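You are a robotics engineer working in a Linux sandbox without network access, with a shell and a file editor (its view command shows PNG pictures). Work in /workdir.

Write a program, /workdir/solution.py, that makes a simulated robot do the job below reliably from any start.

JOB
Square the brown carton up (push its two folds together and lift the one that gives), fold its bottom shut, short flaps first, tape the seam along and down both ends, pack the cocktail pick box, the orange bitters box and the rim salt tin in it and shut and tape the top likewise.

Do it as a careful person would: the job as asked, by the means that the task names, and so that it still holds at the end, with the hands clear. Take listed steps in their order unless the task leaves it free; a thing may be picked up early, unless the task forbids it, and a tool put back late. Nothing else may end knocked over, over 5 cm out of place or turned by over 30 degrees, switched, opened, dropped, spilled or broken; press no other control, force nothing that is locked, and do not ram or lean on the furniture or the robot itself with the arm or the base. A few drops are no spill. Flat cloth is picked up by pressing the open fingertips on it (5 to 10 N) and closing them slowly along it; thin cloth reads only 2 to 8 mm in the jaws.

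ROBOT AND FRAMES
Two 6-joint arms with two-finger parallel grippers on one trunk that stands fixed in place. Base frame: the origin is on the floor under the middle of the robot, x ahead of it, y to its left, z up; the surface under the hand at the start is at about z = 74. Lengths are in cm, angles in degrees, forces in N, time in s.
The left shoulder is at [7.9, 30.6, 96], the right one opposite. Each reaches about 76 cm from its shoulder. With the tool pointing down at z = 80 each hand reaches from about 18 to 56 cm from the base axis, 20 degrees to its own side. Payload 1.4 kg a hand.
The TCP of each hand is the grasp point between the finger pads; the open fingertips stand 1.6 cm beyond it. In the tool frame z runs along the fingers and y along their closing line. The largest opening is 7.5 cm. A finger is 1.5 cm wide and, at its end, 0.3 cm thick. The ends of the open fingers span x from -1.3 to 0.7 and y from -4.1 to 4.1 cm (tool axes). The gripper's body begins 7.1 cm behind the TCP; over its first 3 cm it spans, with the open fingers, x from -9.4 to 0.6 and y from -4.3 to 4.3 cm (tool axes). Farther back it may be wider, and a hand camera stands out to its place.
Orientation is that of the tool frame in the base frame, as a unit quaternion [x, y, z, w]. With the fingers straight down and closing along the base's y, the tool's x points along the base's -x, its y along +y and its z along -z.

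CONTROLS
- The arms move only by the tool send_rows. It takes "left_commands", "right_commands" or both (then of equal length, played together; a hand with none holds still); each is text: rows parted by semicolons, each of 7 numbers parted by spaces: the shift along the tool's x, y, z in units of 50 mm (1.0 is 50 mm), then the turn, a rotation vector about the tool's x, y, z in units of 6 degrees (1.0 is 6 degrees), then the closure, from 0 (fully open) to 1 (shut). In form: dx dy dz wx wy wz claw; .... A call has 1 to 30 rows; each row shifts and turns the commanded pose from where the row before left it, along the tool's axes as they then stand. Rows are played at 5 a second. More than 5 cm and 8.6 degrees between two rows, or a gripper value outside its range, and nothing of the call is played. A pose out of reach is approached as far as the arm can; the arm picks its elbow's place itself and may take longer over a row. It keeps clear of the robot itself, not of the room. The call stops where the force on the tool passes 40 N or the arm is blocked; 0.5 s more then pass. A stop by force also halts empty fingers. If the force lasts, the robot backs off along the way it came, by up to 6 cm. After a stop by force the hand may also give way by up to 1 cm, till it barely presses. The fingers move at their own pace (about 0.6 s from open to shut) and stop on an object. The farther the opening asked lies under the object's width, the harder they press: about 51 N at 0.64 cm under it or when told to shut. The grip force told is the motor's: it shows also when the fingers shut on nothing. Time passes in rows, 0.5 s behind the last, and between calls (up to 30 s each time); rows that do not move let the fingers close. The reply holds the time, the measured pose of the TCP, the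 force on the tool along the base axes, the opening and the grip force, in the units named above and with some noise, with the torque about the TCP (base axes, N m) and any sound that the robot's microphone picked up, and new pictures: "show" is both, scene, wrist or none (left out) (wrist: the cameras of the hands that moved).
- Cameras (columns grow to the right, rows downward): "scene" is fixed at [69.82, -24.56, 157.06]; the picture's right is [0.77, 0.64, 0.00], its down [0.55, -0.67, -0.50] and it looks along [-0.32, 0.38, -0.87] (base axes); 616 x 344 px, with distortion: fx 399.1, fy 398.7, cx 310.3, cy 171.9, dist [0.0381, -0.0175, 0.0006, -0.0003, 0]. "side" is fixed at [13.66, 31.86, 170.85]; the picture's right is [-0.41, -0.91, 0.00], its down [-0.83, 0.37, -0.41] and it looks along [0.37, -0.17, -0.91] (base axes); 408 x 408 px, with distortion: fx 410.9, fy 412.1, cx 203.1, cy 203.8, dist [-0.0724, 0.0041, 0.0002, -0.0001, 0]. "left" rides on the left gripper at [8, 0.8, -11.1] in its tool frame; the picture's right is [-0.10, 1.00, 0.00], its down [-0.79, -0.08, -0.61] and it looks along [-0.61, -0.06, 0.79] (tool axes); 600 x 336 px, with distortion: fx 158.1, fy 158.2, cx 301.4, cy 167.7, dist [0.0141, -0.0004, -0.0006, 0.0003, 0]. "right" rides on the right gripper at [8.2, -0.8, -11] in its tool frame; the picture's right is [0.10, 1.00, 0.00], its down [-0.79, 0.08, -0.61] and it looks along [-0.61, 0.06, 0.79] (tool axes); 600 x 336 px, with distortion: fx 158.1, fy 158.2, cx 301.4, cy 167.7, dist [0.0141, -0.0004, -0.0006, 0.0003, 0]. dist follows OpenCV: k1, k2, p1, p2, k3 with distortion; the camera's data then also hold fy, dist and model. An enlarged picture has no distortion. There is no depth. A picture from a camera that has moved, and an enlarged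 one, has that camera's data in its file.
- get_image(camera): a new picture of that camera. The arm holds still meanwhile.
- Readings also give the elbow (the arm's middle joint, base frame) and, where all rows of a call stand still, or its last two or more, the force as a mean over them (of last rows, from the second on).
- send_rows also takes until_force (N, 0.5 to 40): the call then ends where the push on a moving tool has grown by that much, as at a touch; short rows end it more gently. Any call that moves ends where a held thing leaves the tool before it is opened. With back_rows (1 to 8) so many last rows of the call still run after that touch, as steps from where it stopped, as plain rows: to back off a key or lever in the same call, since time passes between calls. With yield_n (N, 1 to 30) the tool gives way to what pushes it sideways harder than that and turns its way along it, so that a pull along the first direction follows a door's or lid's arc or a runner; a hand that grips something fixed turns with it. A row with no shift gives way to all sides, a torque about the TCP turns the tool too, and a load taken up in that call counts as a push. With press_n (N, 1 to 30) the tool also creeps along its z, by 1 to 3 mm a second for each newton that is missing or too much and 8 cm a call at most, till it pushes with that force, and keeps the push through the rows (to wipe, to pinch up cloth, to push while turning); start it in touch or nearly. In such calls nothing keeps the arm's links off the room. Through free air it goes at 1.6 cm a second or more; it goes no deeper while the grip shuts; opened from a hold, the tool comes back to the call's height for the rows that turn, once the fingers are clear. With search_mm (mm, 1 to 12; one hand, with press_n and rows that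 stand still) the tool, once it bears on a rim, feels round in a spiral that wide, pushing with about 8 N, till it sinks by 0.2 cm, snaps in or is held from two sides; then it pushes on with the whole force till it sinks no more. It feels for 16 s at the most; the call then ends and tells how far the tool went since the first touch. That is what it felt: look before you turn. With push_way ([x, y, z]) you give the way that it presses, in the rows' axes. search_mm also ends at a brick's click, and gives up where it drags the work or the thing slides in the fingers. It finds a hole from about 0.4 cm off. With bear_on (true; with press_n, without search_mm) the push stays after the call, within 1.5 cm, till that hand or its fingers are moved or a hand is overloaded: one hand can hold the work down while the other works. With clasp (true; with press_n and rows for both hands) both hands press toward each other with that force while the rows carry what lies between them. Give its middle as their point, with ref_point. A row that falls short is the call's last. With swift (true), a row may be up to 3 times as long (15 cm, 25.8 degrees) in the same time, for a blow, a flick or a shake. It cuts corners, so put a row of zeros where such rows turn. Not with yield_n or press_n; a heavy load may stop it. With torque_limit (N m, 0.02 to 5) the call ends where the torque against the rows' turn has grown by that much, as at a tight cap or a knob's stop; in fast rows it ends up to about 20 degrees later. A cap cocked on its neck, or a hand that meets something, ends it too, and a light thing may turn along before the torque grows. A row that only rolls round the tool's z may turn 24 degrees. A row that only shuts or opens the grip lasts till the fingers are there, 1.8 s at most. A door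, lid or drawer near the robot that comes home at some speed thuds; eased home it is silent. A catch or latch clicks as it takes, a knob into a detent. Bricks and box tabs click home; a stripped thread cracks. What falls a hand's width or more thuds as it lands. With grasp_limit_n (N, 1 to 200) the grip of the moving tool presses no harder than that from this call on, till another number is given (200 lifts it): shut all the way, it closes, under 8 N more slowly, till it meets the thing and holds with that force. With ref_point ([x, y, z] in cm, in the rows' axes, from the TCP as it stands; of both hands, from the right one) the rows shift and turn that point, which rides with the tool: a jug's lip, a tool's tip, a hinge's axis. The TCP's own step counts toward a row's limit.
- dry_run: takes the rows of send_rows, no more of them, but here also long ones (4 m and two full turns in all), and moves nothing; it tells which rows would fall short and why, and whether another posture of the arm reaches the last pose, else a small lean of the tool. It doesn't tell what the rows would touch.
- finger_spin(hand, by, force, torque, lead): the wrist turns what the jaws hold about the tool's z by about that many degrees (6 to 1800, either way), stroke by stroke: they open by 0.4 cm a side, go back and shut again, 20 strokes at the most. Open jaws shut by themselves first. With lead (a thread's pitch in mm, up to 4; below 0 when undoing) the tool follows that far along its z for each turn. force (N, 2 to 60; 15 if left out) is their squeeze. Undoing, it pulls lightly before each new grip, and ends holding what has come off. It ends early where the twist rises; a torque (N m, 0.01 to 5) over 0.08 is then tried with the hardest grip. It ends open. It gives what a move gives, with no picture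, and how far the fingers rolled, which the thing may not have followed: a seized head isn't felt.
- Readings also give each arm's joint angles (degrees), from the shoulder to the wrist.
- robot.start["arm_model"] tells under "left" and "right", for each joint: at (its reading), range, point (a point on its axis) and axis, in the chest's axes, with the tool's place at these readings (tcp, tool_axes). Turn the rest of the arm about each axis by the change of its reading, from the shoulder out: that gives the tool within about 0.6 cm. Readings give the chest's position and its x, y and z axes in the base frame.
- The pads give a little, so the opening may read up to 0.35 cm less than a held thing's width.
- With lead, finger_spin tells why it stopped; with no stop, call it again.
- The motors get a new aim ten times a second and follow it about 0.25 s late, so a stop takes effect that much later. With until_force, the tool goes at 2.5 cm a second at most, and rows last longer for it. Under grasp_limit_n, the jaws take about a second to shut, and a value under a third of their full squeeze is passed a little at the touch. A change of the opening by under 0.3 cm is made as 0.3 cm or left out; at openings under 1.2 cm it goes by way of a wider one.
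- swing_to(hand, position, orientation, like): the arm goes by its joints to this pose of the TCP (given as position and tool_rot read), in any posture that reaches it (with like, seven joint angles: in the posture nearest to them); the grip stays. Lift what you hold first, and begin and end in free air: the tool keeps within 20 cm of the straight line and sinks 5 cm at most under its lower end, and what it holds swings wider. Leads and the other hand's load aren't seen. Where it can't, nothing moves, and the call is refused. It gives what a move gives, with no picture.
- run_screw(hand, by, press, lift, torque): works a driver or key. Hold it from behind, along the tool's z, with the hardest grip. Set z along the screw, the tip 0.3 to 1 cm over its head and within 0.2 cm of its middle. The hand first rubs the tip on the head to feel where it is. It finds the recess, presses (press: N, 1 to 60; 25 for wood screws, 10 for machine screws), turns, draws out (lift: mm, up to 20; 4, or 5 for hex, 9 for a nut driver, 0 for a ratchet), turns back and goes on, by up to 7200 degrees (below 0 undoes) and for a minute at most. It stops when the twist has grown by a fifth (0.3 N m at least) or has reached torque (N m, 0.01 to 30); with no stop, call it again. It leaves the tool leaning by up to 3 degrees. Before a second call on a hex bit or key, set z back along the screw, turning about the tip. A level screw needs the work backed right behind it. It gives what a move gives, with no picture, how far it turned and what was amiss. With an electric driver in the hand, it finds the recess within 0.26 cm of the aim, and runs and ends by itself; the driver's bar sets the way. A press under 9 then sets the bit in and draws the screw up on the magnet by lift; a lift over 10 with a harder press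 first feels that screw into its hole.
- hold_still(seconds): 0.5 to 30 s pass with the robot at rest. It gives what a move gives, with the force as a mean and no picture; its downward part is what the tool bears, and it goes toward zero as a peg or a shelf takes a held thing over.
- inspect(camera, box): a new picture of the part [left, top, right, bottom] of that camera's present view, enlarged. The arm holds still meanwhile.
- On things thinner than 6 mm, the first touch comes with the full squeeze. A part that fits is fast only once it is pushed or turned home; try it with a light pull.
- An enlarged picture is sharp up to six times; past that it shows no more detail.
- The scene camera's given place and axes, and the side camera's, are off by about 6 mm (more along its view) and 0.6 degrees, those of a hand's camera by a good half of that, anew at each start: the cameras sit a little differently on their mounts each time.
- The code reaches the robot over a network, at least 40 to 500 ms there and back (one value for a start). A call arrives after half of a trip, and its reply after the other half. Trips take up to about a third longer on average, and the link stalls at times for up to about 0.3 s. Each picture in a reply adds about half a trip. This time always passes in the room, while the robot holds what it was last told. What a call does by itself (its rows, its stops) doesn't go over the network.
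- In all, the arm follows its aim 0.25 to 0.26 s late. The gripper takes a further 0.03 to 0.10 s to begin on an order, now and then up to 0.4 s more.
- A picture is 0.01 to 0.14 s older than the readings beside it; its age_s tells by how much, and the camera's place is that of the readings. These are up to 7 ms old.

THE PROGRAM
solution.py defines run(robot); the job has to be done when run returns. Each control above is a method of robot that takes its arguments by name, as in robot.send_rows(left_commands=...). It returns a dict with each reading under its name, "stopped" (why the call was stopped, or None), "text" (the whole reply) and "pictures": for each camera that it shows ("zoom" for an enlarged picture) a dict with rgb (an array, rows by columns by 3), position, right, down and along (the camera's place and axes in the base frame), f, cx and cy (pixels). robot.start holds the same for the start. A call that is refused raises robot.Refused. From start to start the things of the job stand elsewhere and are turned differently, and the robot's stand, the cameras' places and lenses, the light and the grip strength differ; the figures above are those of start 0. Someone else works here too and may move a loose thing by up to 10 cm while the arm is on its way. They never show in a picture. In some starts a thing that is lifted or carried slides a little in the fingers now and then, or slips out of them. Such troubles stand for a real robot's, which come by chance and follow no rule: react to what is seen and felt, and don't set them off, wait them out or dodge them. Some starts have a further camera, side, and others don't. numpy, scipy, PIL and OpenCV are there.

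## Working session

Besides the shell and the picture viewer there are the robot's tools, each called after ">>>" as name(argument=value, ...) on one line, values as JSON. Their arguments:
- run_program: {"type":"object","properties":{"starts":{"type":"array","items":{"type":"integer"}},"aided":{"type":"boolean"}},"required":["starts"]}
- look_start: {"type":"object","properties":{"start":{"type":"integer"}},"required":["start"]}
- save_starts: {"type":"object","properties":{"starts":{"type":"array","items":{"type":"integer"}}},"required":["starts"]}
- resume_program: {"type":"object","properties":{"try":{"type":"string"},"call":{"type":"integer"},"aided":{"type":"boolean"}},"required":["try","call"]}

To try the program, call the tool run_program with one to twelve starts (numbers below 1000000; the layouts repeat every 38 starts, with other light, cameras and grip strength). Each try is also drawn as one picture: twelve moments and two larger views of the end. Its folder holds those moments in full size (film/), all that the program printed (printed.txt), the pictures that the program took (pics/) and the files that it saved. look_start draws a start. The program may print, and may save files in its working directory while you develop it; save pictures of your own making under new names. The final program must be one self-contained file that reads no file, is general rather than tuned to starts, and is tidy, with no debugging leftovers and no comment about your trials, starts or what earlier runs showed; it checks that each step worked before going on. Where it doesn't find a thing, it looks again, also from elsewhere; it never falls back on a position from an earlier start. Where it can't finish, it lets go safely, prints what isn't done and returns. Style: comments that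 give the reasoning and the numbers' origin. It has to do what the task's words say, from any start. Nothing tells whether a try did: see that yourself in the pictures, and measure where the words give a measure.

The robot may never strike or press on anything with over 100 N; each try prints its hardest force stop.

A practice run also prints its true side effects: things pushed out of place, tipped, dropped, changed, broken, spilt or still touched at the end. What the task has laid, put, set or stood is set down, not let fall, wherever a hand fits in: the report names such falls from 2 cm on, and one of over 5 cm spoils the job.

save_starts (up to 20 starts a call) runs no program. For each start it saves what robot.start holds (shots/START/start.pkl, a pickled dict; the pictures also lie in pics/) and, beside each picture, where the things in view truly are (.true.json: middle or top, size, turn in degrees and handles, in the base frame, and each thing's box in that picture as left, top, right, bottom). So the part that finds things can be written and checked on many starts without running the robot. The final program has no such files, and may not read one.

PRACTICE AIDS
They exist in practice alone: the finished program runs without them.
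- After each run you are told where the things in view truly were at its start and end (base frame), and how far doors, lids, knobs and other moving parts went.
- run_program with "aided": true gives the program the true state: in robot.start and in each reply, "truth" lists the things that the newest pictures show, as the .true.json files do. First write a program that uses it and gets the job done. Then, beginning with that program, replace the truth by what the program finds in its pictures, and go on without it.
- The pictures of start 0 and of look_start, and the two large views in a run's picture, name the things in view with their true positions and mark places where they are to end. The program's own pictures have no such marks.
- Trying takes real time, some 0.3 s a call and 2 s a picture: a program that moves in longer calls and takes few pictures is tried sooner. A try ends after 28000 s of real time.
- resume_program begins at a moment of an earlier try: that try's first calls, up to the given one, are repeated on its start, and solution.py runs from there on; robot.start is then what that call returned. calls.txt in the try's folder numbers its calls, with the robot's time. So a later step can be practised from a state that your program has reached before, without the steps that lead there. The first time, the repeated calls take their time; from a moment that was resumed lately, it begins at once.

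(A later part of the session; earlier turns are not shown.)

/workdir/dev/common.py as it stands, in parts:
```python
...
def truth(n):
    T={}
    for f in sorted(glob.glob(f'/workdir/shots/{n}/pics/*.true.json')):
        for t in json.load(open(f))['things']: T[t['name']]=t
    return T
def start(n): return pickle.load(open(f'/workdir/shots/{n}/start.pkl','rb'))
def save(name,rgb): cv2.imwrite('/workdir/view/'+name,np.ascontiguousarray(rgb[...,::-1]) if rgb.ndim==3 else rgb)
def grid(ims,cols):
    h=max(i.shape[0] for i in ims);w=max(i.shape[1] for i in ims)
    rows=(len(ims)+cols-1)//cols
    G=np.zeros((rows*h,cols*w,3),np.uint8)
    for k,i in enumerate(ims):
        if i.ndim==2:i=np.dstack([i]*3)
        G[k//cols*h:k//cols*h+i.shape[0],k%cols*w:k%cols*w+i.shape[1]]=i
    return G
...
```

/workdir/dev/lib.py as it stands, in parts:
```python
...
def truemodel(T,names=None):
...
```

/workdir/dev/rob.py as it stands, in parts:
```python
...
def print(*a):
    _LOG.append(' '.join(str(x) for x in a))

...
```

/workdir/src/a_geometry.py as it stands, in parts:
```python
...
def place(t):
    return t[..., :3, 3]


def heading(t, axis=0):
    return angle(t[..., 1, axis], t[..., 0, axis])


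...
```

```bash
cd /workdir/dev; cat lib.py common.py x1.py cal3.py cal4.py; cat L F; cat build.py
```

```text
import glob as _g
from common import truth,start,save,grid,loadpic,ortho,pickle,json,glob
for _f in sorted(_g.glob('/workdir/src/*.py')): exec(compile(open(_f).read(),_f,'exec'))
np.set_printoptions(precision=2,suppress=True,linewidth=200)
def reading(r,h): return pose(r[h+'_position'],Rotation.from_quat(r[h+'_tool_rot']).as_matrix())
def mkview(c,p,r):
    v=View(c,p,{h:joints(h,reading(r,h)) for h in HANDS},{h:r[h+'_width'] for h in HANDS})
    v.balls=np.concatenate([arm_balls(h,v.angles[h],v.widths[h]) for h in HANDS]);return v
def truemodel(T,names=None):
    m=[];T=dict(T)
    if 'red tape gun' in T: T['tape gun']=T['red tape gun']
    if 'brown carton back wall' in T and (names is None or 'carton' in names):
        c=T['brown carton back wall'];a=c['axis'];yaw=T['brown carton']['yaw']+90 if 'brown carton' in T else angle(-a[1],-a[0])
        m+=moved(shift(*c['centre'][:2],74)@rz(yaw)@shift(0,15,0)@LYING,carton_model(2))
    for k in MODELS:
        if k in T and (names is None or k in names): m+=moved(pose(T[k]['centre'])@rz(T[k]['yaw']+90*(k=='tape gun board')),MODELS[k])
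    return m
def show(v,model,others=(),sc=1.5,reach=.4):
    im=cv2.resize(v.rgb.astype(np.uint8),None,fx=sc,fy=sc,interpolation=cv2.INTER_CUBIC)
    o=Outline(v,model,others);a=o.pixels.copy();o.match(reach)
    for p,q,f,s in zip(a,o.pixels,o.found,o.scale):
        ok=f and norm(p-q)/s<.2
        cv2.circle(im,tuple(np.int32((p+.5)*sc).tolist()),1,(0,255,0) if ok else (255,0,255),-1)
    return im
import json,pickle,glob,numpy as np,cv2
def truth(n):
    T={}
    for f in sorted(glob.glob(f'/workdir/shots/{n}/pics/*.true.json')):
        for t in json.load(open(f))['things']: T[t['name']]=t
    return T
def start(n): return pickle.load(open(f'/workdir/shots/{n}/start.pkl','rb'))
def save(name,rgb): cv2.imwrite('/workdir/view/'+name,np.ascontiguousarray(rgb[...,::-1]) if rgb.ndim==3 else rgb)
def grid(ims,cols):
    h=max(i.shape[0] for i in ims);w=max(i.shape[1] for i in ims)
    rows=(len(ims)+cols-1)//cols
    G=np.zeros((rows*h,cols*w,3),np.uint8)
    for k,i in enumerate(ims):
        if i.ndim==2:i=np.dstack([i]*3)
        G[k//cols*h:k//cols*h+i.shape[0],k%cols*w:k%cols*w+i.shape[1]]=i
    return G
def loadpic(f):
    p=json.load(open(f[:-4]+'.json'))
    for k in ('position','right','down','along'): p[k]=np.array(p[k])
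    p['rgb']=cv2.imread(f)[...,::-1].copy()
    return p
def project(p,P):
    d=np.asarray(P,float)-p['position'];z=d@p['along'];x=d@p['right']/z;y=d@p['down']/z
    k1,k2,p1,p2,k3=p.get('dist',[0]*5);r=x*x+y*y;s=1+k1*r+k2*r*r+k3*r**3
    return np.stack([p['cx']+p['f']*(x*s+2*p1*x*y+p2*(r+2*x*x)),p['cy']+p.get('fy',p['f'])*(y*s+p1*(r+2*y*y)+2*p2*x*y)],-1)
def ortho(p,O,A,B,ar,br,res=30,step=1):
    a=np.arange(ar[0],ar[1],1/res);b=np.arange(br[1],br[0],-1/res)
    P=np.array(O)+a[None,:,None]*np.array(A)+b[:,None,None]*np.array(B)
    uv=project(p,P).astype(np.float32)
    im=cv2.remap(p['rgb'],uv[...,0],uv[...,1],cv2.INTER_CUBIC)
    for i in range(int(np.ceil(ar[0])),int(ar[1])+1):
        for j in range(int(np.ceil(br[0])),int(br[1])+1):
            if i%step==0 and j%step==0: cv2.circle(im,(int((i-ar[0])*res),int((br[1]-j)*res)),2 if i%5==0 and j%5==0 else 1,(0,255,255),-1)
        if i%5==0: cv2.putText(im,str(i),(int((i-ar[0])*res),12),0,0.45,(255,255,0),1)
    for j in range(int(np.ceil(br[0])),int(br[1])+1):
        if j%5==0: cv2.putText(im,str(j),(0,int((br[1]-j)*res)),0,0.45,(255,255,0),1)
    return im
import pickle
def run(robot):
    rd=lambda r,h: pose(r[h+'_position'],Rotation.from_quat(r[h+'_tool_rot']).as_matrix())
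    r=robot.start; T={t['name']:t for t in r['truth']}
    q={h:joints(h,rd(r,h)) for h in HANDS}; grip={h:0 for h in HANDS}
    rng=np.random.default_rng(1); out=[]
    def room(h):
        o=Body(OTHER[h],7.5);ob=o.balls(q[OTHER[h]]);b=Body(h,7.5)
        def f(Q):
            B=b.balls(Q)
            return np.minimum.reduce([b.own_gap(B),gap_between(B,b.radii,ob,o.radii)-2,(np.minimum.reduce([B[...,2]-80,60-B[...,1],np.maximum(60-B[...,0],B[...,2]-101)])-b.radii).min(-1)])
        return f
    def play(h,path,wait=2):
        rows=[]
        for a,b in zip(path,path[1:]):
            t=tool_pose(h,np.linspace(a,b,2+int(np.abs(b-a).sum()/8+np.abs(b-a)[:3].sum()/12)))
            d=inv(t[:-1])@t[1:]
            rows+=[[*p/5,*w/6,grip[h]] for p,w in zip(place(d),rotvec(d))]
        rows+=[[0]*6+[grip[h]]]*wait
        for k in range(0,len(rows),30):
            r=robot.send_rows(**{h+'_commands':';'.join(' '.join('%.5f'%v for v in row) for row in rows[k:k+30])})
            if r['stopped'] or any('reach' in k for k in r):
                print(h,r['stopped'],[v for k,v in r.items() if 'reach' in k],joints(h,rd(r,h)).round()); q[h]=joints(h,rd(r,h)); return r
        q[h]=path[-1]; return r
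    def go(h,g): return play(h,route(q[h],g,room(h),2.5,rng))
    def look(c):
        r=robot.get_image(camera=c); T.update({t['name']:t for t in r['truth']}); out.append((c,r))
    park={LEFT:vec(0,-30,60,40,0,0),RIGHT:vec(-60,-30,60,40,0,0)}
    for h in HANDS[::-1]: go(h,park[h])
    look('scene');look('side')
    M=vec(*T['brown carton back wall']['centre'])+(0,7,0)
    for h in HANDS:
        r=robot.start;p=r['pictures'][h];cam=inv(rd(r,h))@pose(p['position'],np.column_stack([p[k] for k in ('right','down','along')]))
        Q=rng.uniform(LOW+6,HIGH-6,(400000,6));E=tool_pose(h,Q)@cam;l=at(inv(E),M)
        ok=(l[:,2]>0)&(np.abs(l[:,0]/l[:,2])<.8)&(np.abs(l[:,1]/l[:,2]+.4)<.25)&(norm(l)<48)&(unit(place(E)-M)[:,2]>.7)&(norm(l)>25)
        Q=Q[ok];Q=Q[room(h)(Q)>3.5];print(len(Q))
        sel=[Q[0]]
        for _ in range(23): sel.append(Q[norm((Q[:,None]-np.array(sel))/Q.std(0)).min(1).argmax()])
        while sel:
            go(h,sel.pop(int(np.argmin([norm(s-q[h]) for s in sel]))));look(h)
        go(h,park[h])
    pickle.dump((out,T),open('views.pkl','wb'))
from lib import *
import sys,time
n=sys.argv[1]
out,T=pickle.load(open(f'/workdir/runs/036_start{n}/views.pkl','rb'))
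names=['carton']+list(MODELS);base=[truemodel(T,[k]) for k in names]
cen=[np.mean([place(t) for _,t in m],0) for m in base]
def scene(y): return sum([moved(pose(c)@nudge(vec(a[0],a[1],0,0,0,a[2]))@pose(-c),m) for m,c,a in zip(base,cen,y.reshape(-1,3))],[])
y=np.zeros(3*len(names));V=[]
guess={'0':dict(left=(0,3,-4.6),right=(2,3,-7)),'8':dict(left=(-2,0,3.5),right=(0,0,6))}[n]
s0=start(int(n));cam={h:inv(reading(s0,h))@mkview(h,s0['pictures'][h],s0).told for h in HANDS}
park={LEFT:vec(0,-30,60,40,0,0),RIGHT:vec(-60,-30,60,40,0,0)}
for c,r in out:
    for h in HANDS:
        t=tool_pose(h,park[h]) if h!=c else View(c,r['pictures'][c],0,0).told@inv(cam[h])
        r[h+'_position'],r[h+'_tool_rot'],r[h+'_width']=place(t),Rotation.from_matrix(t[:3,:3]).as_quat(),7.5
    v=mkview(c,r['pictures'][c],r);v.r=r;v.b0=v.balls.copy()
    if c in HANDS: R=reading(r,c);v.eye=R@nudge(vec(0,0,0,*guess[c]))@inv(R)@v.told
    V.append(v)
def fixballs(v):
    if v.camera in HANDS:
        k=slice(0,len(RADII)) if v.camera==LEFT else slice(len(RADII),None)
        v.balls[k]=at(v.eye@inv(v.told),v.b0[k])
for it in range(3):
    M=scene(y)
    for v in V:
        for reach in ((3,2,1.2,.6,.4) if it==0 else (.5,.3)):
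            fixballs(v);o=Outline(v,M).match(reach)
            x=solve(lambda x:o.misses(M,v.eye@nudge(x)),np.zeros(6),[1,1,1,3,3,3],reach/2);v.eye=v.eye@nudge(x)
        v.o=o;e=o.misses(M);v.q=(np.abs(e)<.2).sum()/len(o.part);v.n=len(e);v.sd=np.median(np.abs(e))*1.48
    y=solve(lambda y:(lambda M:np.concatenate([v.o.misses(M) for v in V]))(scene(y)),y,[.05,.05,.3]*len(names),.15,1)
    print(y)
for v in V:
    E=v.eye@inv(v.told)
    if v.camera in HANDS:
        R=reading(v.r,v.camera);tcp=place(R)
        if len(sys.argv)>2: print(v.camera[0],np.int32(v.angles[v.camera]),'tool',(rotvec(E)@R[:3,:3]).round(1),'tcp',(at(E,tcp)-tcp).round(1),'%.2f'%v.q,v.n,'%.2f'%v.sd)
pickle.dump(([dict(c=v.camera,eye=v.eye,told=v.told,r={k:w for k,w in v.r.items() if k!='pictures'},q=v.q,n=v.n) for v in V],y),open(f'/tmp/cal{n}.pkl','wb'))
pickle.dump(([(v.camera,v.eye,v.told,v.angles,v.q) for v in V],y),open(f'/tmp/cal{n}.pkl','wb'))
M=scene(y);S={}
for v in V:
    o=Outline(v,M).match(.5);e=o.misses(M)
    for p,l,m in zip(o.part[o.found],o.local[o.found],e):
        sh=M[p][0];S.setdefault((p,tuple(np.where(np.abs(l)>sh.half-1e-6,np.sign(l),0).astype(int).tolist()[2*sh.round:])),[]).append(m)
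print('; '.join(f'{k[0]}{k[1]} {np.median(e):.2f} n{len(e)}'.replace(', ',',') for k,e in sorted(S.items()) if len(e)>25 and abs(np.median(e))>.06))
save('p.png',grid([show(V[i],M) for i in (0,5,9,30)],2))
import sys
src=open('cal3.py').read();exec(src[:src.index('for v in V:\n    E=')].replace('print(y)','pass'))
M=scene(y)
def gravity(h,q):
    fr=links(h,q);pts=[at(fr[1],(0,0,13)),at(fr[2],(-6,0,12)),at(fr[3],(-3,0,5)),at(fr[5],(0,0,6))];ms=[1.3,1,.8,.9];own=[1,2,3,5]
    return np.array([sum(m*9.8*dot(np.cross(p-place(fr[j]),-EZ),LINKS[j][2]*fr[j][:3,LINKS[j][1]])/100 for p,m,o in zip(pts,ms,own) if o>=j) for j in range(6)])
def tp(L,h,q):
    t=pose(MOUNT[h])
    for i,(step,axis,sign) in enumerate(LINKS):
        t=t@step
        if 1<=i<=4: t=t@nudge(L[6*i-6:6*i])
        t=t@spin(axis,sign*q[i])
    return t@TOOL
groups=dict(off=[2,2,2,4,4,6],cam=[.3]*3+[.4]*3,sag=[1e-4,.2,.2,1,1,1e-4],lash=[1e-4,.5,.5,1,1,1],lens=[1,1,1,1],tool=[.5,.5,.5,2,2,1e-4],base=[2]*3+[3,3,1e-4],gain=[1]*6,hyst=[.5]*6,link=[.5]*24,wave=[.5]*12)
keys=list(groups);cut=np.cumsum([len(groups[k]) for k in keys])[:-1]
for h in HANDS:
    W=[v for v in V if v.camera==h and v.q>.55]
    for v in W: v.g=gravity(h,v.angles[h]);v.l0=(v.focus.copy(),v.centre.copy(),list(v.lens));v.free=v.eye;v.dir=np.sign(v.angles[h]-V[V.index(v)-1].angles[h])
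    def eye(v,x):
        p=dict(zip(keys,np.split(x,cut)))
        v.focus=v.l0[0]*(1+p['lens'][0]/100);v.centre=v.l0[1]+p['lens'][1:3];v.lens=[v.l0[2][0]+p['lens'][3]/100]+v.l0[2][1:]
        B=pose(MOUNT[h])@nudge(p['base'])@pose(-MOUNT[h])
        return B@tp(p['link'],h,v.angles[h]*(1+p['gain']/100)+p['off']+p['hyst']*v.dir+p['wave'][:6]*sin(v.angles[h])+p['wave'][6:]*cos(v.angles[h])+p['sag']*v.g+p['lash']*np.tanh(v.g/.1))@nudge(p['tool'])@cam[h]@nudge(p['cam'])
    print(h,len(W),'free sd %.3f'%(1.48*np.median(np.abs(np.concatenate([v.o.misses(M) for v in W])))))
    for use in ['off cam base','off cam base sag']+['off cam base sag '+k for k in ('lash','lens','gain','hyst','link','wave')]:
        sp=np.concatenate([groups[k] if k in use else [1e-5]*len(groups[k]) for k in keys]);act=sp>1e-3;x=0*sp
        f=lambda x:np.concatenate([v.o.misses(M,eye(v,x)) for v in W])
        for sc in (3,1,.3,.2): x[act]=solve(lambda z:f(np.eye(len(x))[:,act]@z),x[act],sp[act],sc,.5)
        D=np.array([[*(at(eye(v,x),place(inv(cam[h])))-at(v.free,place(inv(cam[h])))),*rotvec(inv(v.free)@eye(v,x))] for v in W])
        print('  %.3f'%(1.48*np.median(np.abs(f(x)))),D.std(0).round(2),*[f'{k}{p.round(2)}' for k,p in zip(keys,np.split(x,cut)) if k in use and (len(use)<17 or k==use[-4:])])
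#!/bin/bash
d=/workdir/runs/${1:-$(ls /workdir/runs | tail -1)}; echo $d; cut -c1-260 $d/log.txt
#!/bin/bash
# log + pictures of the last run
cd /workdir/dev; ./L; if [ -z "$1" ]; then python3 -c "
import cv2,os
d='/workdir/runs/'+sorted(os.listdir('/workdir/runs'))[-1]
cv2.imwrite('/workdir/view/p.png',cv2.imread(d+'/film.png')[:600])"; else python3 pics.py last "$@"; fi
"""build.py exp.py [rundir call]: glue the parts into solution.py; with rundir and call, embed the aims of that moment"""
import sys,pickle,base64
parts=['kin.py','rob.py']+sys.argv[1].split(',')
state=None
if len(sys.argv)>2:
    log=pickle.load(open(f'/workdir/runs/{sys.argv[2]}/log.pkl','rb'))
    e=[e for e in log if e['n']==int(sys.argv[3])][-1]
    state={k:e[k] for k in ('n','aim','grip','mem')}
s='\n'.join(open('/workdir/dev/'+p).read() for p in parts)
s+=f'''
import base64
STATE=pickle.loads(base64.b64decode({base64.b64encode(pickle.dumps(state))!r}))
def run(robot):
    g=Rig(robot,STATE)
    g.cams=dict(robot.start['pictures'])
    try:
        if STATE:
            for c in ('scene','side'): g.cams[c]=g.look(c)
        main(g)
    finally:
        g.dump()
'''
open('/workdir/solution.py','w').write(s)
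```

```bash
cd /workdir/dev; cat rob.py; for f in e2 e3 e4 e7 e8 e9 e10 e12 e13 e14; do echo "#### $f"; cat $f.py; done
```

```text
import pickle, cv2
np.set_printoptions(precision=2, suppress=True, linewidth=200)

_LOG = []
def print(*a):
    _LOG.append(' '.join(str(x) for x in a))

def down(p, yaw=0, pitch=0, side=0):
    return pose(p, (turn(EZ, yaw) @ turn(EX, side) @ turn(EY, -pitch))[:3, :3] @ axes(-EZ, -EX))

def tip(t):
    return t @ shift(0, 0, -1.6)

class Rig:
    def __init__(self, robot, state=None):
        self.robot = robot
        self.last = robot.start
        self.n = 0
        self.truth = {}
        self.aim = {h: self.read(h) for h in HANDS}
        self.grip = {h: 1 - self.last[h + "_width"] / 7.5 for h in HANDS}
        self.grip = {h: float(np.clip(g, 0, 1)) for h, g in self.grip.items()}
        self.log = []
        self.mem = {}
        if state is not None:
            self.aim = {h: np.array(state['aim'][h]) for h in HANDS}; self.grip = dict(state['grip']); self.n = state['n']; self.mem = state['mem']
        self.note(robot.start, 0)

    def note(self, r, k=1):
        self.n += k
        if "left_position" in r: self.last = r
        for t in r.get('truth', []): self.truth[t['name']] = t
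        import copy
        self.log.append(dict(n=self.n, aim={h: self.aim[h].copy() for h in HANDS}, grip=dict(self.grip), mem=copy.deepcopy(self.mem), r={k: v for k, v in r.items() if k != 'pictures'}))
        return r

    def dump(self):
        pickle.dump(self.log, open('log.pkl', 'wb'))
        open('log.txt', 'w').write('\n'.join(_LOG) + '\n')

    def read(self, h):
        return pose(self.last[h + "_position"], Rotation.from_quat(self.last[h + "_tool_rot"]).as_matrix())

    def sync(self):
        for h in HANDS: self.aim[h] = self.read(h)

    def force(self, h):
        return np.array(self.last[h + "_ft_force"])

    def move(self, left=None, right=None, speed=20, spin=40, grip=None, wait=0, **options):
        ways = {h: (w if isinstance(w, list) else [w]) for h, w in (("left", left), ("right", right)) if w is not None}
        count = max([len(w) for w in ways.values()] + [1])
        for h, g in (grip or {}).items():
            self.grip[h] = g
            ways.setdefault(h, [self.aim[h]] * count)
        steps = {h: [] for h in ways}
        before = dict(self.aim)
        for k in range(count):
            n = 1
            for h in ways:
                d = inv(before[h]) @ ways[h][k]
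                n = max(n, np.linalg.norm(d[:3, 3]) / (speed / 5), np.linalg.norm(rotvec(d)) / (spin / 5))
            n = int(np.ceil(n - 1e-6))
            for h in ways:
                steps[h] += [blend(before[h], ways[h][k], (i + 1) / n) for i in range(n)]
                before[h] = ways[h][k]
        for h in ways: steps[h] += [before[h]] * wait
        for h in ways:
            m = margin(h, np.array(steps[h]))
            if m.min() < 1: print('  ! margin', h, joints(h, steps[h][int(m.argmin())]))
        total = len(next(iter(steps.values())))
        for a in range(0, total, 30):
            text = {}
            for h in ways:
                rows = []
                for t in steps[h][a:a + 30]:
                    d = inv(self.aim[h]) @ t
                    rows.append(" ".join("%.5f" % v for v in [*(d[:3, 3] / 5), *(rotvec(d) / 6), self.grip[h]]))
                    self.aim[h] = t
                text[h + "_commands"] = "; ".join(rows)
            r = self.note(self.robot.send_rows(**text, **options))
            odd = {k: v for k, v in r.items() if k not in self.robot_keys() and v and not k.startswith('stopped in') and k != 'stops so far'}
            if odd: print('  !', self.n, str(odd).replace('the force on the tool', 'F').replace(', approached as far as the arm can', '')[:150])
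            for h in ways:
                if r["stopped"] or any("out of reach" in k for k in r):
                    self.aim[h] = loaded(h, self.read(h), -self.force(h), (0, 0, 0), -np.array(r[h + '_wrist_torque']))
            self.log[-1]['aim'] = {h: self.aim[h].copy() for h in HANDS}
            if r["stopped"]: break
        return r

    def robot_keys(self):
        return ['text', 'time', 'truth', 'pictures', 'chest position', 'chest axes'] + [h + k for h in HANDS for k in ('_position', '_tool_rot', '_ft_force', '_wrist_torque', '_width', '_gripper_force', '_joint angles', '_elbow', '_mean force', " joints allow a turn about the tool's z of")]

    def tell(self, label='', hands=HANDS, c=False):
        s = '%d %s' % (self.n, label)
        f = lambda v, k='%.1f': ' '.join(k % x for x in v)
        for h in hands:
            m = self.read(h)
            s += ' |%s d %s r%.0f F %s w%.1f' % (h[0], f(m[:3, 3] - self.aim[h][:3, 3]), np.linalg.norm(rotvec(inv(self.aim[h]) @ m)), f(self.force(h), '%.0f'), self.last[h + '_width'])
        print(s + (' ' + self.carton(False) if c else ''))

    def look(self, cam):
        return self.note(self.robot.get_image(camera=cam))['pictures'][cam]

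    def zoom(self, cam, P, half):
        p = self.cams[cam] if cam in ('scene', 'side') else self.look(cam)
        d = np.array(P) - p['position']; z = d @ p['along']
        u, v, r = p['cx'] + p['f'] * (d @ p['right']) / z, p['cy'] + p['f'] * (d @ p['down']) / z, half * p['f'] / z
        H, W = p['rgb'].shape[:2]
        try:
            return self.note(self.robot.inspect(camera=cam, box=[int(max(u - r, 0)), int(max(v - r, 0)), int(min(u + r, W)), int(min(v + r, H))]))['pictures']['zoom']
        except self.robot.Refused as e:
            print('zoom refused', e)

    def carton(self, show=True):
        T = {t['name']: t for t in self.log[-1]['r'].get('truth', [])}
        a = lambda k: '%d' % round(T['brown carton ' + k]['now']) if 'brown carton ' + k in T else '-'
        c = T.get('brown carton', {})
        s = ' '.join(str(x) for x in ['|C', *c.get('centre', []), 'y', c.get('yaw'), 't', c.get('tilt'), 'W', T.get('brown carton left wall', T.get('brown carton right wall', {})).get('now'), 'b', *[a(k + ' bottom flap') for k in ('left', 'right', 'front', 'back')], 't', *[a(k + ' top flap') for k in ('left', 'right', 'front', 'back')]])
        if show: print(s)
        return s

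    def wall(self):
        return self.truth['brown carton left wall']['now']

def gunpose(g):
    t = g.truth['red tape gun']
    G = shift(t['centre']) @ turn(EZ, t['yaw'])
    return '|G %s y %s t %s roller %s' % (t['centre'], t['yaw'], t['tilt'], at(G, (14.1, -5, 0)))

def standing(g, z=91.65):
    c = g.truth['brown carton']
    R = turn(EZ, c['yaw'] + 90)
    return shift(c['centre'][0], c['centre'][1], z) @ R @ shift(7.7, 0, 0)

def arc(a, h, r=5.7, gap=.2):
    return h - r * sin(a) + gap * cos(a), r * cos(a) + gap * sin(a)

def jpath(h, a, b, n=8):
    qa, qb = joints(h, a), joints(h, b)
    return [chain(h, qa + (qb - qa) * s)[0] for s in np.linspace(0, 1, n + 1)[1:]]

def gunat(s, z, psi):  # seam frame: x = travel
    return shift(s, 0, z) @ turn(EY, -psi) @ pose((0, 0, 0), np.column_stack([-EZ, -EX, EY])) @ shift(-14.1, 5, 0)

def weigh(t, H, f, w=3.6):
    """command so that the gun's roller pushes with f while the hand carries the gun"""
    P = at(inv(H), (14.1, -5, 0)); M = at(inv(H), (2.5, -.5, 0))
    return loaded('right', t, f + w * EZ, P, np.cross(at(t, M) - at(t, P), w * EZ) / 100)
#### e2
def main(g):
    c = g.truth['brown carton']
    F = shift(c['centre'][0], c['centre'][1], TABLE) @ turn(EZ, c['yaw'] + 90)
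    Lp = lambda y, z, s=33: F @ tip(down((0, y, z), side=-s))
    Rp = lambda y, z, s=33: F @ tip(down((0, y, z), side=s))
    g.move(left=Lp(11.5, 6), right=Rp(-27.5, 6), grip={'left': 1, 'right': 1})
    for hl, hr, who in [(0, .6, 'r'), (0, .6, 'l'), (0, .8, 'r'), (0, .4, 'r'), (.25, .6, 'r'), (.25, .8, 'l')]:
        c = g.truth['brown carton']
        F = shift(c['centre'][0], c['centre'][1], TABLE) @ turn(EZ, c['yaw'] + 90)
        g.move(left=Lp(11.5, 2), right=Rp(-26.7, 2))
        g.move(left=Lp(11.2, -.1), right=Rp(-26.7, -.4), speed=5, wait=2)
        zl, zr = [at(g.read(h), (0, 0, 1.6))[2] - TABLE for h in HANDS]
        print('==', hl, hr, who, 'table %.2f %.2f' % (zl, zr))
        g.move(left=[Lp(11.2, zl + hl)] * 2, right=[Rp(-26.7, zr + hr), Rp(-25.3, zr + hr)], speed=4, wait=1)
        for f, up in ((6, 0), (15, 0), (15, 3), (27, 3), (27, 6), (4, 0)):
            ul, ur = (up, 0) if who == 'l' else (0, up)
            way = unit(F[:3, 1] * 36 + EZ * (ul - ur))
            g.move(left=loaded('left', Lp(11.2, zl + hl + ul), -f * way), right=loaded('right', Rp(-25.3, zr + hr + ur), f * way), speed=4, spin=15, wait=1)
            print('f%d up%d' % (f, up), 'h %.2f %.2f' % tuple(at(g.read(h), (0, 0, 1.6))[2] - TABLE - z for h, z in zip(HANDS, (zl, zr))), g.force('right').round(), g.carton(False)[:44])
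            if g.wall() > 4: break
        if g.wall() > 4: break
        g.move(left=Lp(11.5, zl + .3), right=Rp(-26.5, zr + hr), speed=8)
        g.move(left=Lp(11.5, 2), right=Rp(-26.7, 2))
    g.carton()
#### e3
def main(g):
    c = g.truth['brown carton']
    F = shift(c['centre'][0], c['centre'][1], TABLE) @ turn(EZ, c['yaw'] + 90)
    def pair(th, f):
        a, b = max(th - 90, 0), min(th, 90)
        A = vec(0, -10.5 + 21 * cos(a), .35 + 21 * sin(a)); C = vec(0, -10.5 - 15 * cos(b), .35 + 15 * sin(b))
        way = F[:3, :3] @ unit(A - C)
        return (loaded('left', F @ tip(down(A + [0, .4, 0.1], side=-33 - min(th, 90) / 12)), -f * way), loaded('right', F @ tip(down(C + [0, -.2, -.1], side=33)), f * way))
    for th, f in [(20, 8), (35, 6), (50, 4), (70, 3), (90, 3), (100, 3), (110, 3), (120, 3), (130, 3), (130, 0), (120, 0), (110, 0), (100, 0), (90, 0)]:
        l, r = pair(th, f)
        g.move(left=l, right=r, speed=5, wait=1); g.tell('a%d' % th, c=1)
    g.move(left=shift(0, 2, 1) @ l, right=shift(0, -6, 2) @ r, speed=5); g.carton()
    g.note(g.robot.hold_still(seconds=20)); g.carton()
#### e4
def main(g):
    F = shift(35.1, 13.0, TABLE) @ turn(EZ, 0)
    def pair(th, f):
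        a, b = max(th - 90, 0), min(th, 90)
        A = vec(0, -10.5 + 21 * cos(a), .35 + 21 * sin(a)); C = vec(0, -10.5 - 15 * cos(b), .35 + 15 * sin(b))
        way = F[:3, :3] @ unit(A - C)
        return (loaded('left', F @ tip(down(A + [0, .4, 0.1], side=-33 - min(th, 90) / 12)), -f * way), loaded('right', F @ tip(down(C + [0, -.2, -.1], side=33)), f * way))
    for th, f in [(140, 3), (147, 3), (154, 3)]:
        l, r = pair(th, f)
        g.move(left=l, right=r, speed=5, wait=1); g.tell('a%d' % th, c=1)
    g.zoom('scene',(35,10,88),22)
    for th, f in [(140, 1), (120, 0), (105, 0), (90, 0)]:
        l, r = pair(th, f)
        g.move(left=l, right=r, speed=5, wait=1); g.tell('a%d' % th, c=1)
    g.move(left=shift(0, 2, 1) @ l, right=shift(0, -6, 2) @ r, speed=5); g.carton()
    g.zoom('scene',(35,10,88),22)
#### e7
def main(g):
    c = g.truth['brown carton']
    C = shift(c['centre'][0], c['centre'][1] + .15, TABLE + 7.85) @ turn(EZ, c['yaw'] + 90)
    def pinch(C, gap, f, pitch):
        w = C[:3, 1]
        return dict(left=loaded('left', C @ tip(down((0, 10.85 + gap, 0), 0, 0, 0)) @ shift(0, 0, 1.6) @ turn(EY, -pitch) @ turn(EX, 40) @ shift(0, 0, -1.6), -f * w),
                    right=loaded('right', C @ tip(down((0, -10.85 - gap, 0))) @ shift(0, 0, 1.6) @ turn(EY, -pitch) @ turn(EX, -40) @ shift(0, 0, -1.6), f * w))
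    def go(*ps, **k):
        g.move(left=[p['left'] for p in ps], right=[p['right'] for p in ps], **k); g.tell(c=1)
    go(pinch(shift(0, 0, 4) @ C, 2.5, 0, 30), pinch(C, 2, 0, 55))
    go(pinch(C, .2, 6, 55), speed=4, spin=15, wait=1)
    g.zoom('scene', (35, 10, 84), 25)
    D = shift(37, 5, TABLE + 16)
    go(pinch(shift(0, 0, 8) @ C, .2, 6, 55), pinch(D, .2, 6, 55), speed=8)
    go(*[pinch(D @ turn(EY, a), .2, 6, 55) for a in range(10, 91, 10)], spin=25)
    g.zoom('scene', (35, 10, 84), 25)
    E = shift(37, 5, TABLE + 12.7) @ turn(EY, 90)
    go(pinch(E, .2, 6, 55), speed=4, wait=1)
    go(pinch(E, 2, 0, 55), speed=4, wait=1)
    g.zoom('scene', (35, 10, 84), 25); g.zoom('side', (35, 10, 84), 25)
#### e8
def main(g):
    g.sync()
    C = shift(36.0, 4.75, 91.3) @ turn(EZ, -1)
    def pair(a, r=5.5, gap=.45, tilt=None):
        t = tilt if tilt is not None else np.interp(a, [0, 90, 125], [50, 35, 15])
        y, z = 10.65 - r * sin(a) + gap * cos(a), r * cos(a) + gap * sin(a)
        return dict(left=C @ tip(down((-3, 11.1, -1.2), side=-40)), right=C @ tip(down((-3, -y, z), side=t)))
    def go(*ps, **k):
        g.move(left=[p['left'] for p in ps], right=[p['right'] for p in ps], **k); g.tell(c=1)
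    go(pair(0, -4, 3), pair(0, 5, 2))
    for a in (45, 90, 110, 125):
        for w in (0, 40):
            go(*[pair(b) for b in np.linspace(a - 60 if a > 45 else 0, a, 5)], speed=6, wait=w)
            go(*[pair(b) for b in np.linspace(a, a - 60 if a > 45 else 0, 3)])
    g.zoom('scene', (35, 5, 92), 22); g.zoom('side', (35, 5, 92), 22)
#### e9
def main(g):
    C = standing(g)
    def go(*ps, **k):
        g.move(left=[p['left'] for p in ps], right=[p['right'] for p in ps], **k); g.tell(c=1)
    Lt = lambda *p, pitch=0, f=(0, 0, 0): loaded('left', C @ tip(down(p, -18, side=-45, pitch=pitch)), C[:3, :3] @ vec(*f))
    Rt = lambda *p, pitch=0, f=(0, 0, 0): loaded('right', C @ tip(down(p, side=10, pitch=pitch)), C[:3, :3] @ vec(*f))
    def front(a, f=5, **k):
        x, z = arc(a, 7.7, 6.3, **k)
        return dict(left=Lt(8.7, 0, -1.5, f=(-f * cos(a), 0, 0)), right=Rt(-x - .5, 0, z, pitch=30, f=(f * cos(a), 0, -f * sin(a))))
    g.move(left=[Lt(3, 6, 9)], right=[Rt(-11, -8, 9, pitch=30)], grip=dict(left=1, right=1))
    go(dict(left=Lt(11, 2, 7), right=Rt(-9, 0, 7, pitch=30)), dict(left=Lt(10.5, 0, -1.5), right=Rt(-9, 0, 7, pitch=30)), front(27, 0, gap=1))
    for a, f in ((35, 2), (50, 5), (65, 5), (80, 5)): go(front(a, f), speed=5)
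    go(front(90, 7), speed=5, wait=15)
    go(front(70, 0), front(45, 0))
    g.move(right=[Rt(-8, -4, 9, pitch=30), down((30, -25, 95))], left=[Lt(11, 0, -1), Lt(11, 2, 7)])
    C = standing(g)
    Lh = lambda y, z: C @ tip(down((0, y, z), -90, 45))
    g.move(left=[Lt(3, 6, 9), Lh(5, 8)]); g.move(left=Lh(5, 5), grip=dict(left=0, right=0)); g.tell(c=1)
    for z, f in ((3, 0), (2, 2), (1, 6), (.2, 10), (.2, 14), (.2, 18)):
        g.move(left=loaded('left', Lh(5, z + .4), -f * EZ), speed=4, spin=15, wait=2); g.tell('f%d' % f, ['left'], c=1)
    g.zoom('scene', (35, 5, 92), 22); g.zoom('side', (35, 5, 92), 22)
#### e10
def main(g):
    C = shift(35.3, 5.2, 91.3) @ turn(EZ, -1)
    def go(*ps, **k):
        g.move(left=[p['left'] for p in ps], right=[p['right'] for p in ps], **k); g.tell(c=1)
    def both(y, z, t=0):
        return dict(left=C @ tip(down((-4.3, y, z), side=-t)), right=C @ tip(down((-4.3, -y, z), side=t)))
    G = lambda w: dict(grip={h: 1 - w / 7.5 for h in HANDS})
    go(both(8.4, 4), **G(5.8))
    go(both(8.4, -1), speed=5)
    go(both(8.7, -2.5), speed=4, **G(5))
    g.zoom('scene', (35, 5, 92), 22)
    go(both(9.2, -3.5), speed=4, wait=1, **G(4))
    go(both(9.5, -4.2), speed=4, wait=1, **G(3.2))
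    go(both(9.8, -4.6), speed=4, wait=1, **G(2.4))
    go(both(10.1, -4.8), speed=4, wait=1, **G(1.8))
    g.zoom('scene', (35, 5, 92), 22)
    go(both(9.2, -3.5), speed=4, wait=1, **G(4))
    go(both(8.4, 4), **G(5.8))
    g.zoom('scene', (35, 5, 92), 22); g.zoom('side', (35, 5, 92), 22)
#### e12
def main(g):
    g.move(left=shift(0, 0, 3) @ g.aim['left'])
    C = standing(g)
    Lh = lambda y, z: C @ tip(down((0, y, z), -90, 45))
    g.move(left=Lh(3, 8)); g.tell(c=1)
    for z, f, w in ((3, 0, 7.5), (2.5, 3, 7.5), (1.5, 9, 6.5), (.2, 12, 6), (.2, 16, 6)):
        g.move(left=loaded('left', Lh(3, z + .4), -f * EZ), speed=4, spin=15, wait=2, grip=dict(left=1 - w / 7.5)); g.tell('f%d' % f, ['left'], c=1)
    g.zoom('scene', (35, 5, 92), 22); g.look('scene')
    t = g.truth['red tape gun']
    G = shift(t['centre']) @ turn(EZ, t['yaw'])
    H = down((-8, -1.7, 0), 0, 10)
    g.move(right=[G @ shift(0, 0, 7) @ H, G @ H], speed=12)
    g.move(grip={'right': 1}, wait=5)
    up = shift(0, 0, 1.5)
    g.move(right=[up @ G @ turn(EZ, a) @ H for a in range(0, -91, -15)] + [G @ turn(EZ, -90) @ H], speed=10); print(gunpose(g))
    g.move(grip={'right': 0}, wait=4)
    g.move(right=shift(0, 0, 7) @ g.aim['right']); print(gunpose(g))
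    t = g.truth['red tape gun']
    G = shift(t['centre']) @ turn(EZ, t['yaw'])
    H = down((-6.5, -1.7, 0), 180, 0)
    g.move(right=[G @ shift(0, 0, 7) @ down((-7, -1.7, 0), 90), G @ shift(0, 0, 7) @ H, G @ H], speed=12)
    g.move(grip={'right': 1}, wait=5); g.tell(c=1)
    g.move(right=shift(0, 0, 7) @ g.aim['right'], speed=10); print(gunpose(g))
    g.look('scene')
#### e13
def main(g):
    S = shift(34.4, 4.25, 91.9) @ turn(EZ, 113)
    H = down((-6.5, -1.7, 0), 180, 0)
    R = lambda s, z, psi, fs=0, fz=0: weigh(S @ gunat(s, z, psi) @ H, H, S[:3, :3] @ vec(fs, 0, fz))
    def step(*a, pic=0, **k):
        g.move(right=R(*a), speed=4, spin=15, wait=1); g.tell(str(a), ['right'], c=1)
        t = g.truth['red tape gun']
        print('     gun err', at(inv(S), t['centre']) - gunat(*a[:3])[:3, 3], 'roller read', at(inv(S) @ g.read('right') @ inv(H), (14.1, -5, 0)))
        if pic: g.zoom('scene', at(S, (-10, 0, 0)), 9)
    a = shift(0, 0, 9) @ g.aim['right']
    g.move(right=[a] + jpath('right', a, R(-18, 0, 15)))
    step(-13, -4.5, 15, pic=1)
    step(-12, -4.5, 15, 3, pic=1)
    step(-12, -2, 15, 3)
    step(-12, 0, 15, 3, pic=1)
    step(-11, 1.4, 15, 1, -1)
    step(-8, 1.3, 15, 0, -4, pic=1)
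    step(-6, 4, 15, 0, 0, pic=1)
#### e14
def main(g):
    S = shift(34.4, 4.25, 91.9) @ turn(EZ, 113)
    H = down((-6.5, -1.7, 0), 180, 0)
    R = lambda s, z, psi, fs=0, fz=0: weigh(S @ gunat(s, z, psi) @ H, H, S[:3, :3] @ vec(fs, 0, fz))
    def step(*a, pic=0, **k):
        g.move(right=R(*a), speed=4, spin=15, wait=1); g.tell(str(a), ['right'], c=1)
        print('     roller read', at(inv(S) @ g.read('right') @ inv(H), (14.1, -5, 0)))
        if pic: g.zoom('side', at(S, (11, 0, -3)), 6)
    step(10.5, -4.5, -48, pic=1)
    step(9.5, -4.5, -48, pic=1)
    step(9.5, -4.5, -35, pic=1)
    step(9.5, -4.5, -20, pic=1)
    step(9.5, -4.5, -5, pic=1)
    step(15, 2, -25, pic=1)
```

View /workdir/start0/pics/000_scene.png

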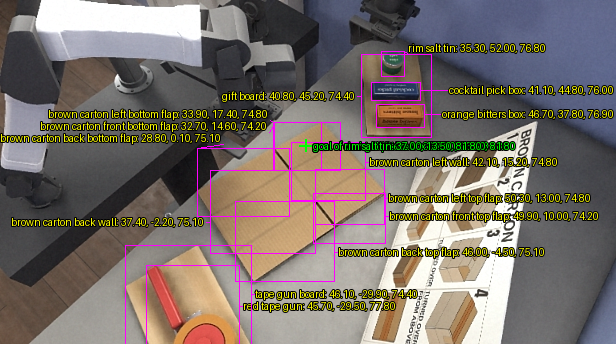

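```bash
cd /workdir/dev; cat > t0.py <<'E'
from lib import *
for n in range(38):
    T=truth(n);s=start(n)
    f=lambda k:('%3d %3d %4d'%(*T[k]['centre'][:2],T[k].get('yaw',0)) if k in T else '  -   -    -')
    m=truemodel(T,['carton']);c=np.mean([place(t) for _,t in m],0)
    print('%2d C %d %3d %3d'%(n,c[0],c[1],heading(m[0][1],1)-90),'|gun',f('red tape gun'),'|gift',f('gift board'),'|cam',np.int32(s['pictures']['scene']['position']),'S'*('side' in s['pictures']))
save('p.png',grid([start(n)['pictures']['scene']['rgb'] for n in (3,12,21,8,35,16)],2))
E
python3 t0.py
```

```text
 0 C 39   5 -15 |gun  45 -29  -17 |gift  40  45 -141 |cam [ 69 -24 157] S
 1 C 35   0  -1 |gun   -   -    - |gift   -   -    - |cam [ 58 -52 146] S
 2 C 39  -2  16 |gun   -   -    - |gift  53  39  143 |cam [ 17 -46 152] S
 3 C 29 -20 -48 |gun   8 -52  -30 |gift  58  -1 -112 |cam [   3 -109  165] S
 4 C 36  -6   4 |gun   -   -    - |gift   -   -    - |cam [ 34 -60 154] S
 5 C 36   3   6 |gun   -   -    - |gift  44  38 -115 |cam [ 59 -78 160] S
 6 C 32  -7   0 |gun   -   -    - |gift  31  28   42 |cam [ 59 -57 138] S
 7 C 46   1  40 |gun  43 -33    2 |gift  38  35   94 |cam [ 38 -42 162] S
 8 C 44  -4  21 |gun  40 -34    4 |gift  49  42   60 |cam [ 87  46 162] S
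 9 C 20 -21 -49 |gun   -   -    - |gift  48  -1   33 |cam [ 81 -31 155] S
10 C 37  -1   3 |gun  42 -27   -1 |gift  44  31   76 |cam [ 87  22 159] S
11 C 36  -5  14 |gun   -   -    - |gift  33  34  176 |cam [ 35 -64 138] S
12 C 37  20  46 |gun   -   -    - |gift  14  52   42 |cam [ 70 -23 139] S
13 C 34 -10   0 |gun  37 -43    0 |gift  40  26  -94 |cam [-29 -72 220] S
14 C 49  10  14 |gun   -   -    - |gift  53  39   87 |cam [ 37 -30 157] S
15 C 31   0  11 |gun   -   -    - |gift  42  39   -3 |cam [ 40 -51 159] S
numpy/_core/fromnumeric.py:3860: RuntimeWarning: Mean of empty slice.
  return _methods._mean(a, axis=axis, dtype=dtype,
numpy/_core/_methods.py:144: RuntimeWarning: invalid value encountered in scalar divide
  ret = ret.dtype.type(ret / rcount)
Traceback (most recent call last):
  File "/workdir/dev/t0.py", line 6, in <module>
    print('%2d C %d %3d %3d'%(n,c[0],c[1],heading(m[0][1],1)-90),'|gun',f('red tape gun'),'|gift',f('gift board'),'|cam',np.int32(s['pictures']['scene']['position']),'S'*('side' in s['pictures']))
                                ~^^^
IndexError: invalid index to scalar variable.
```

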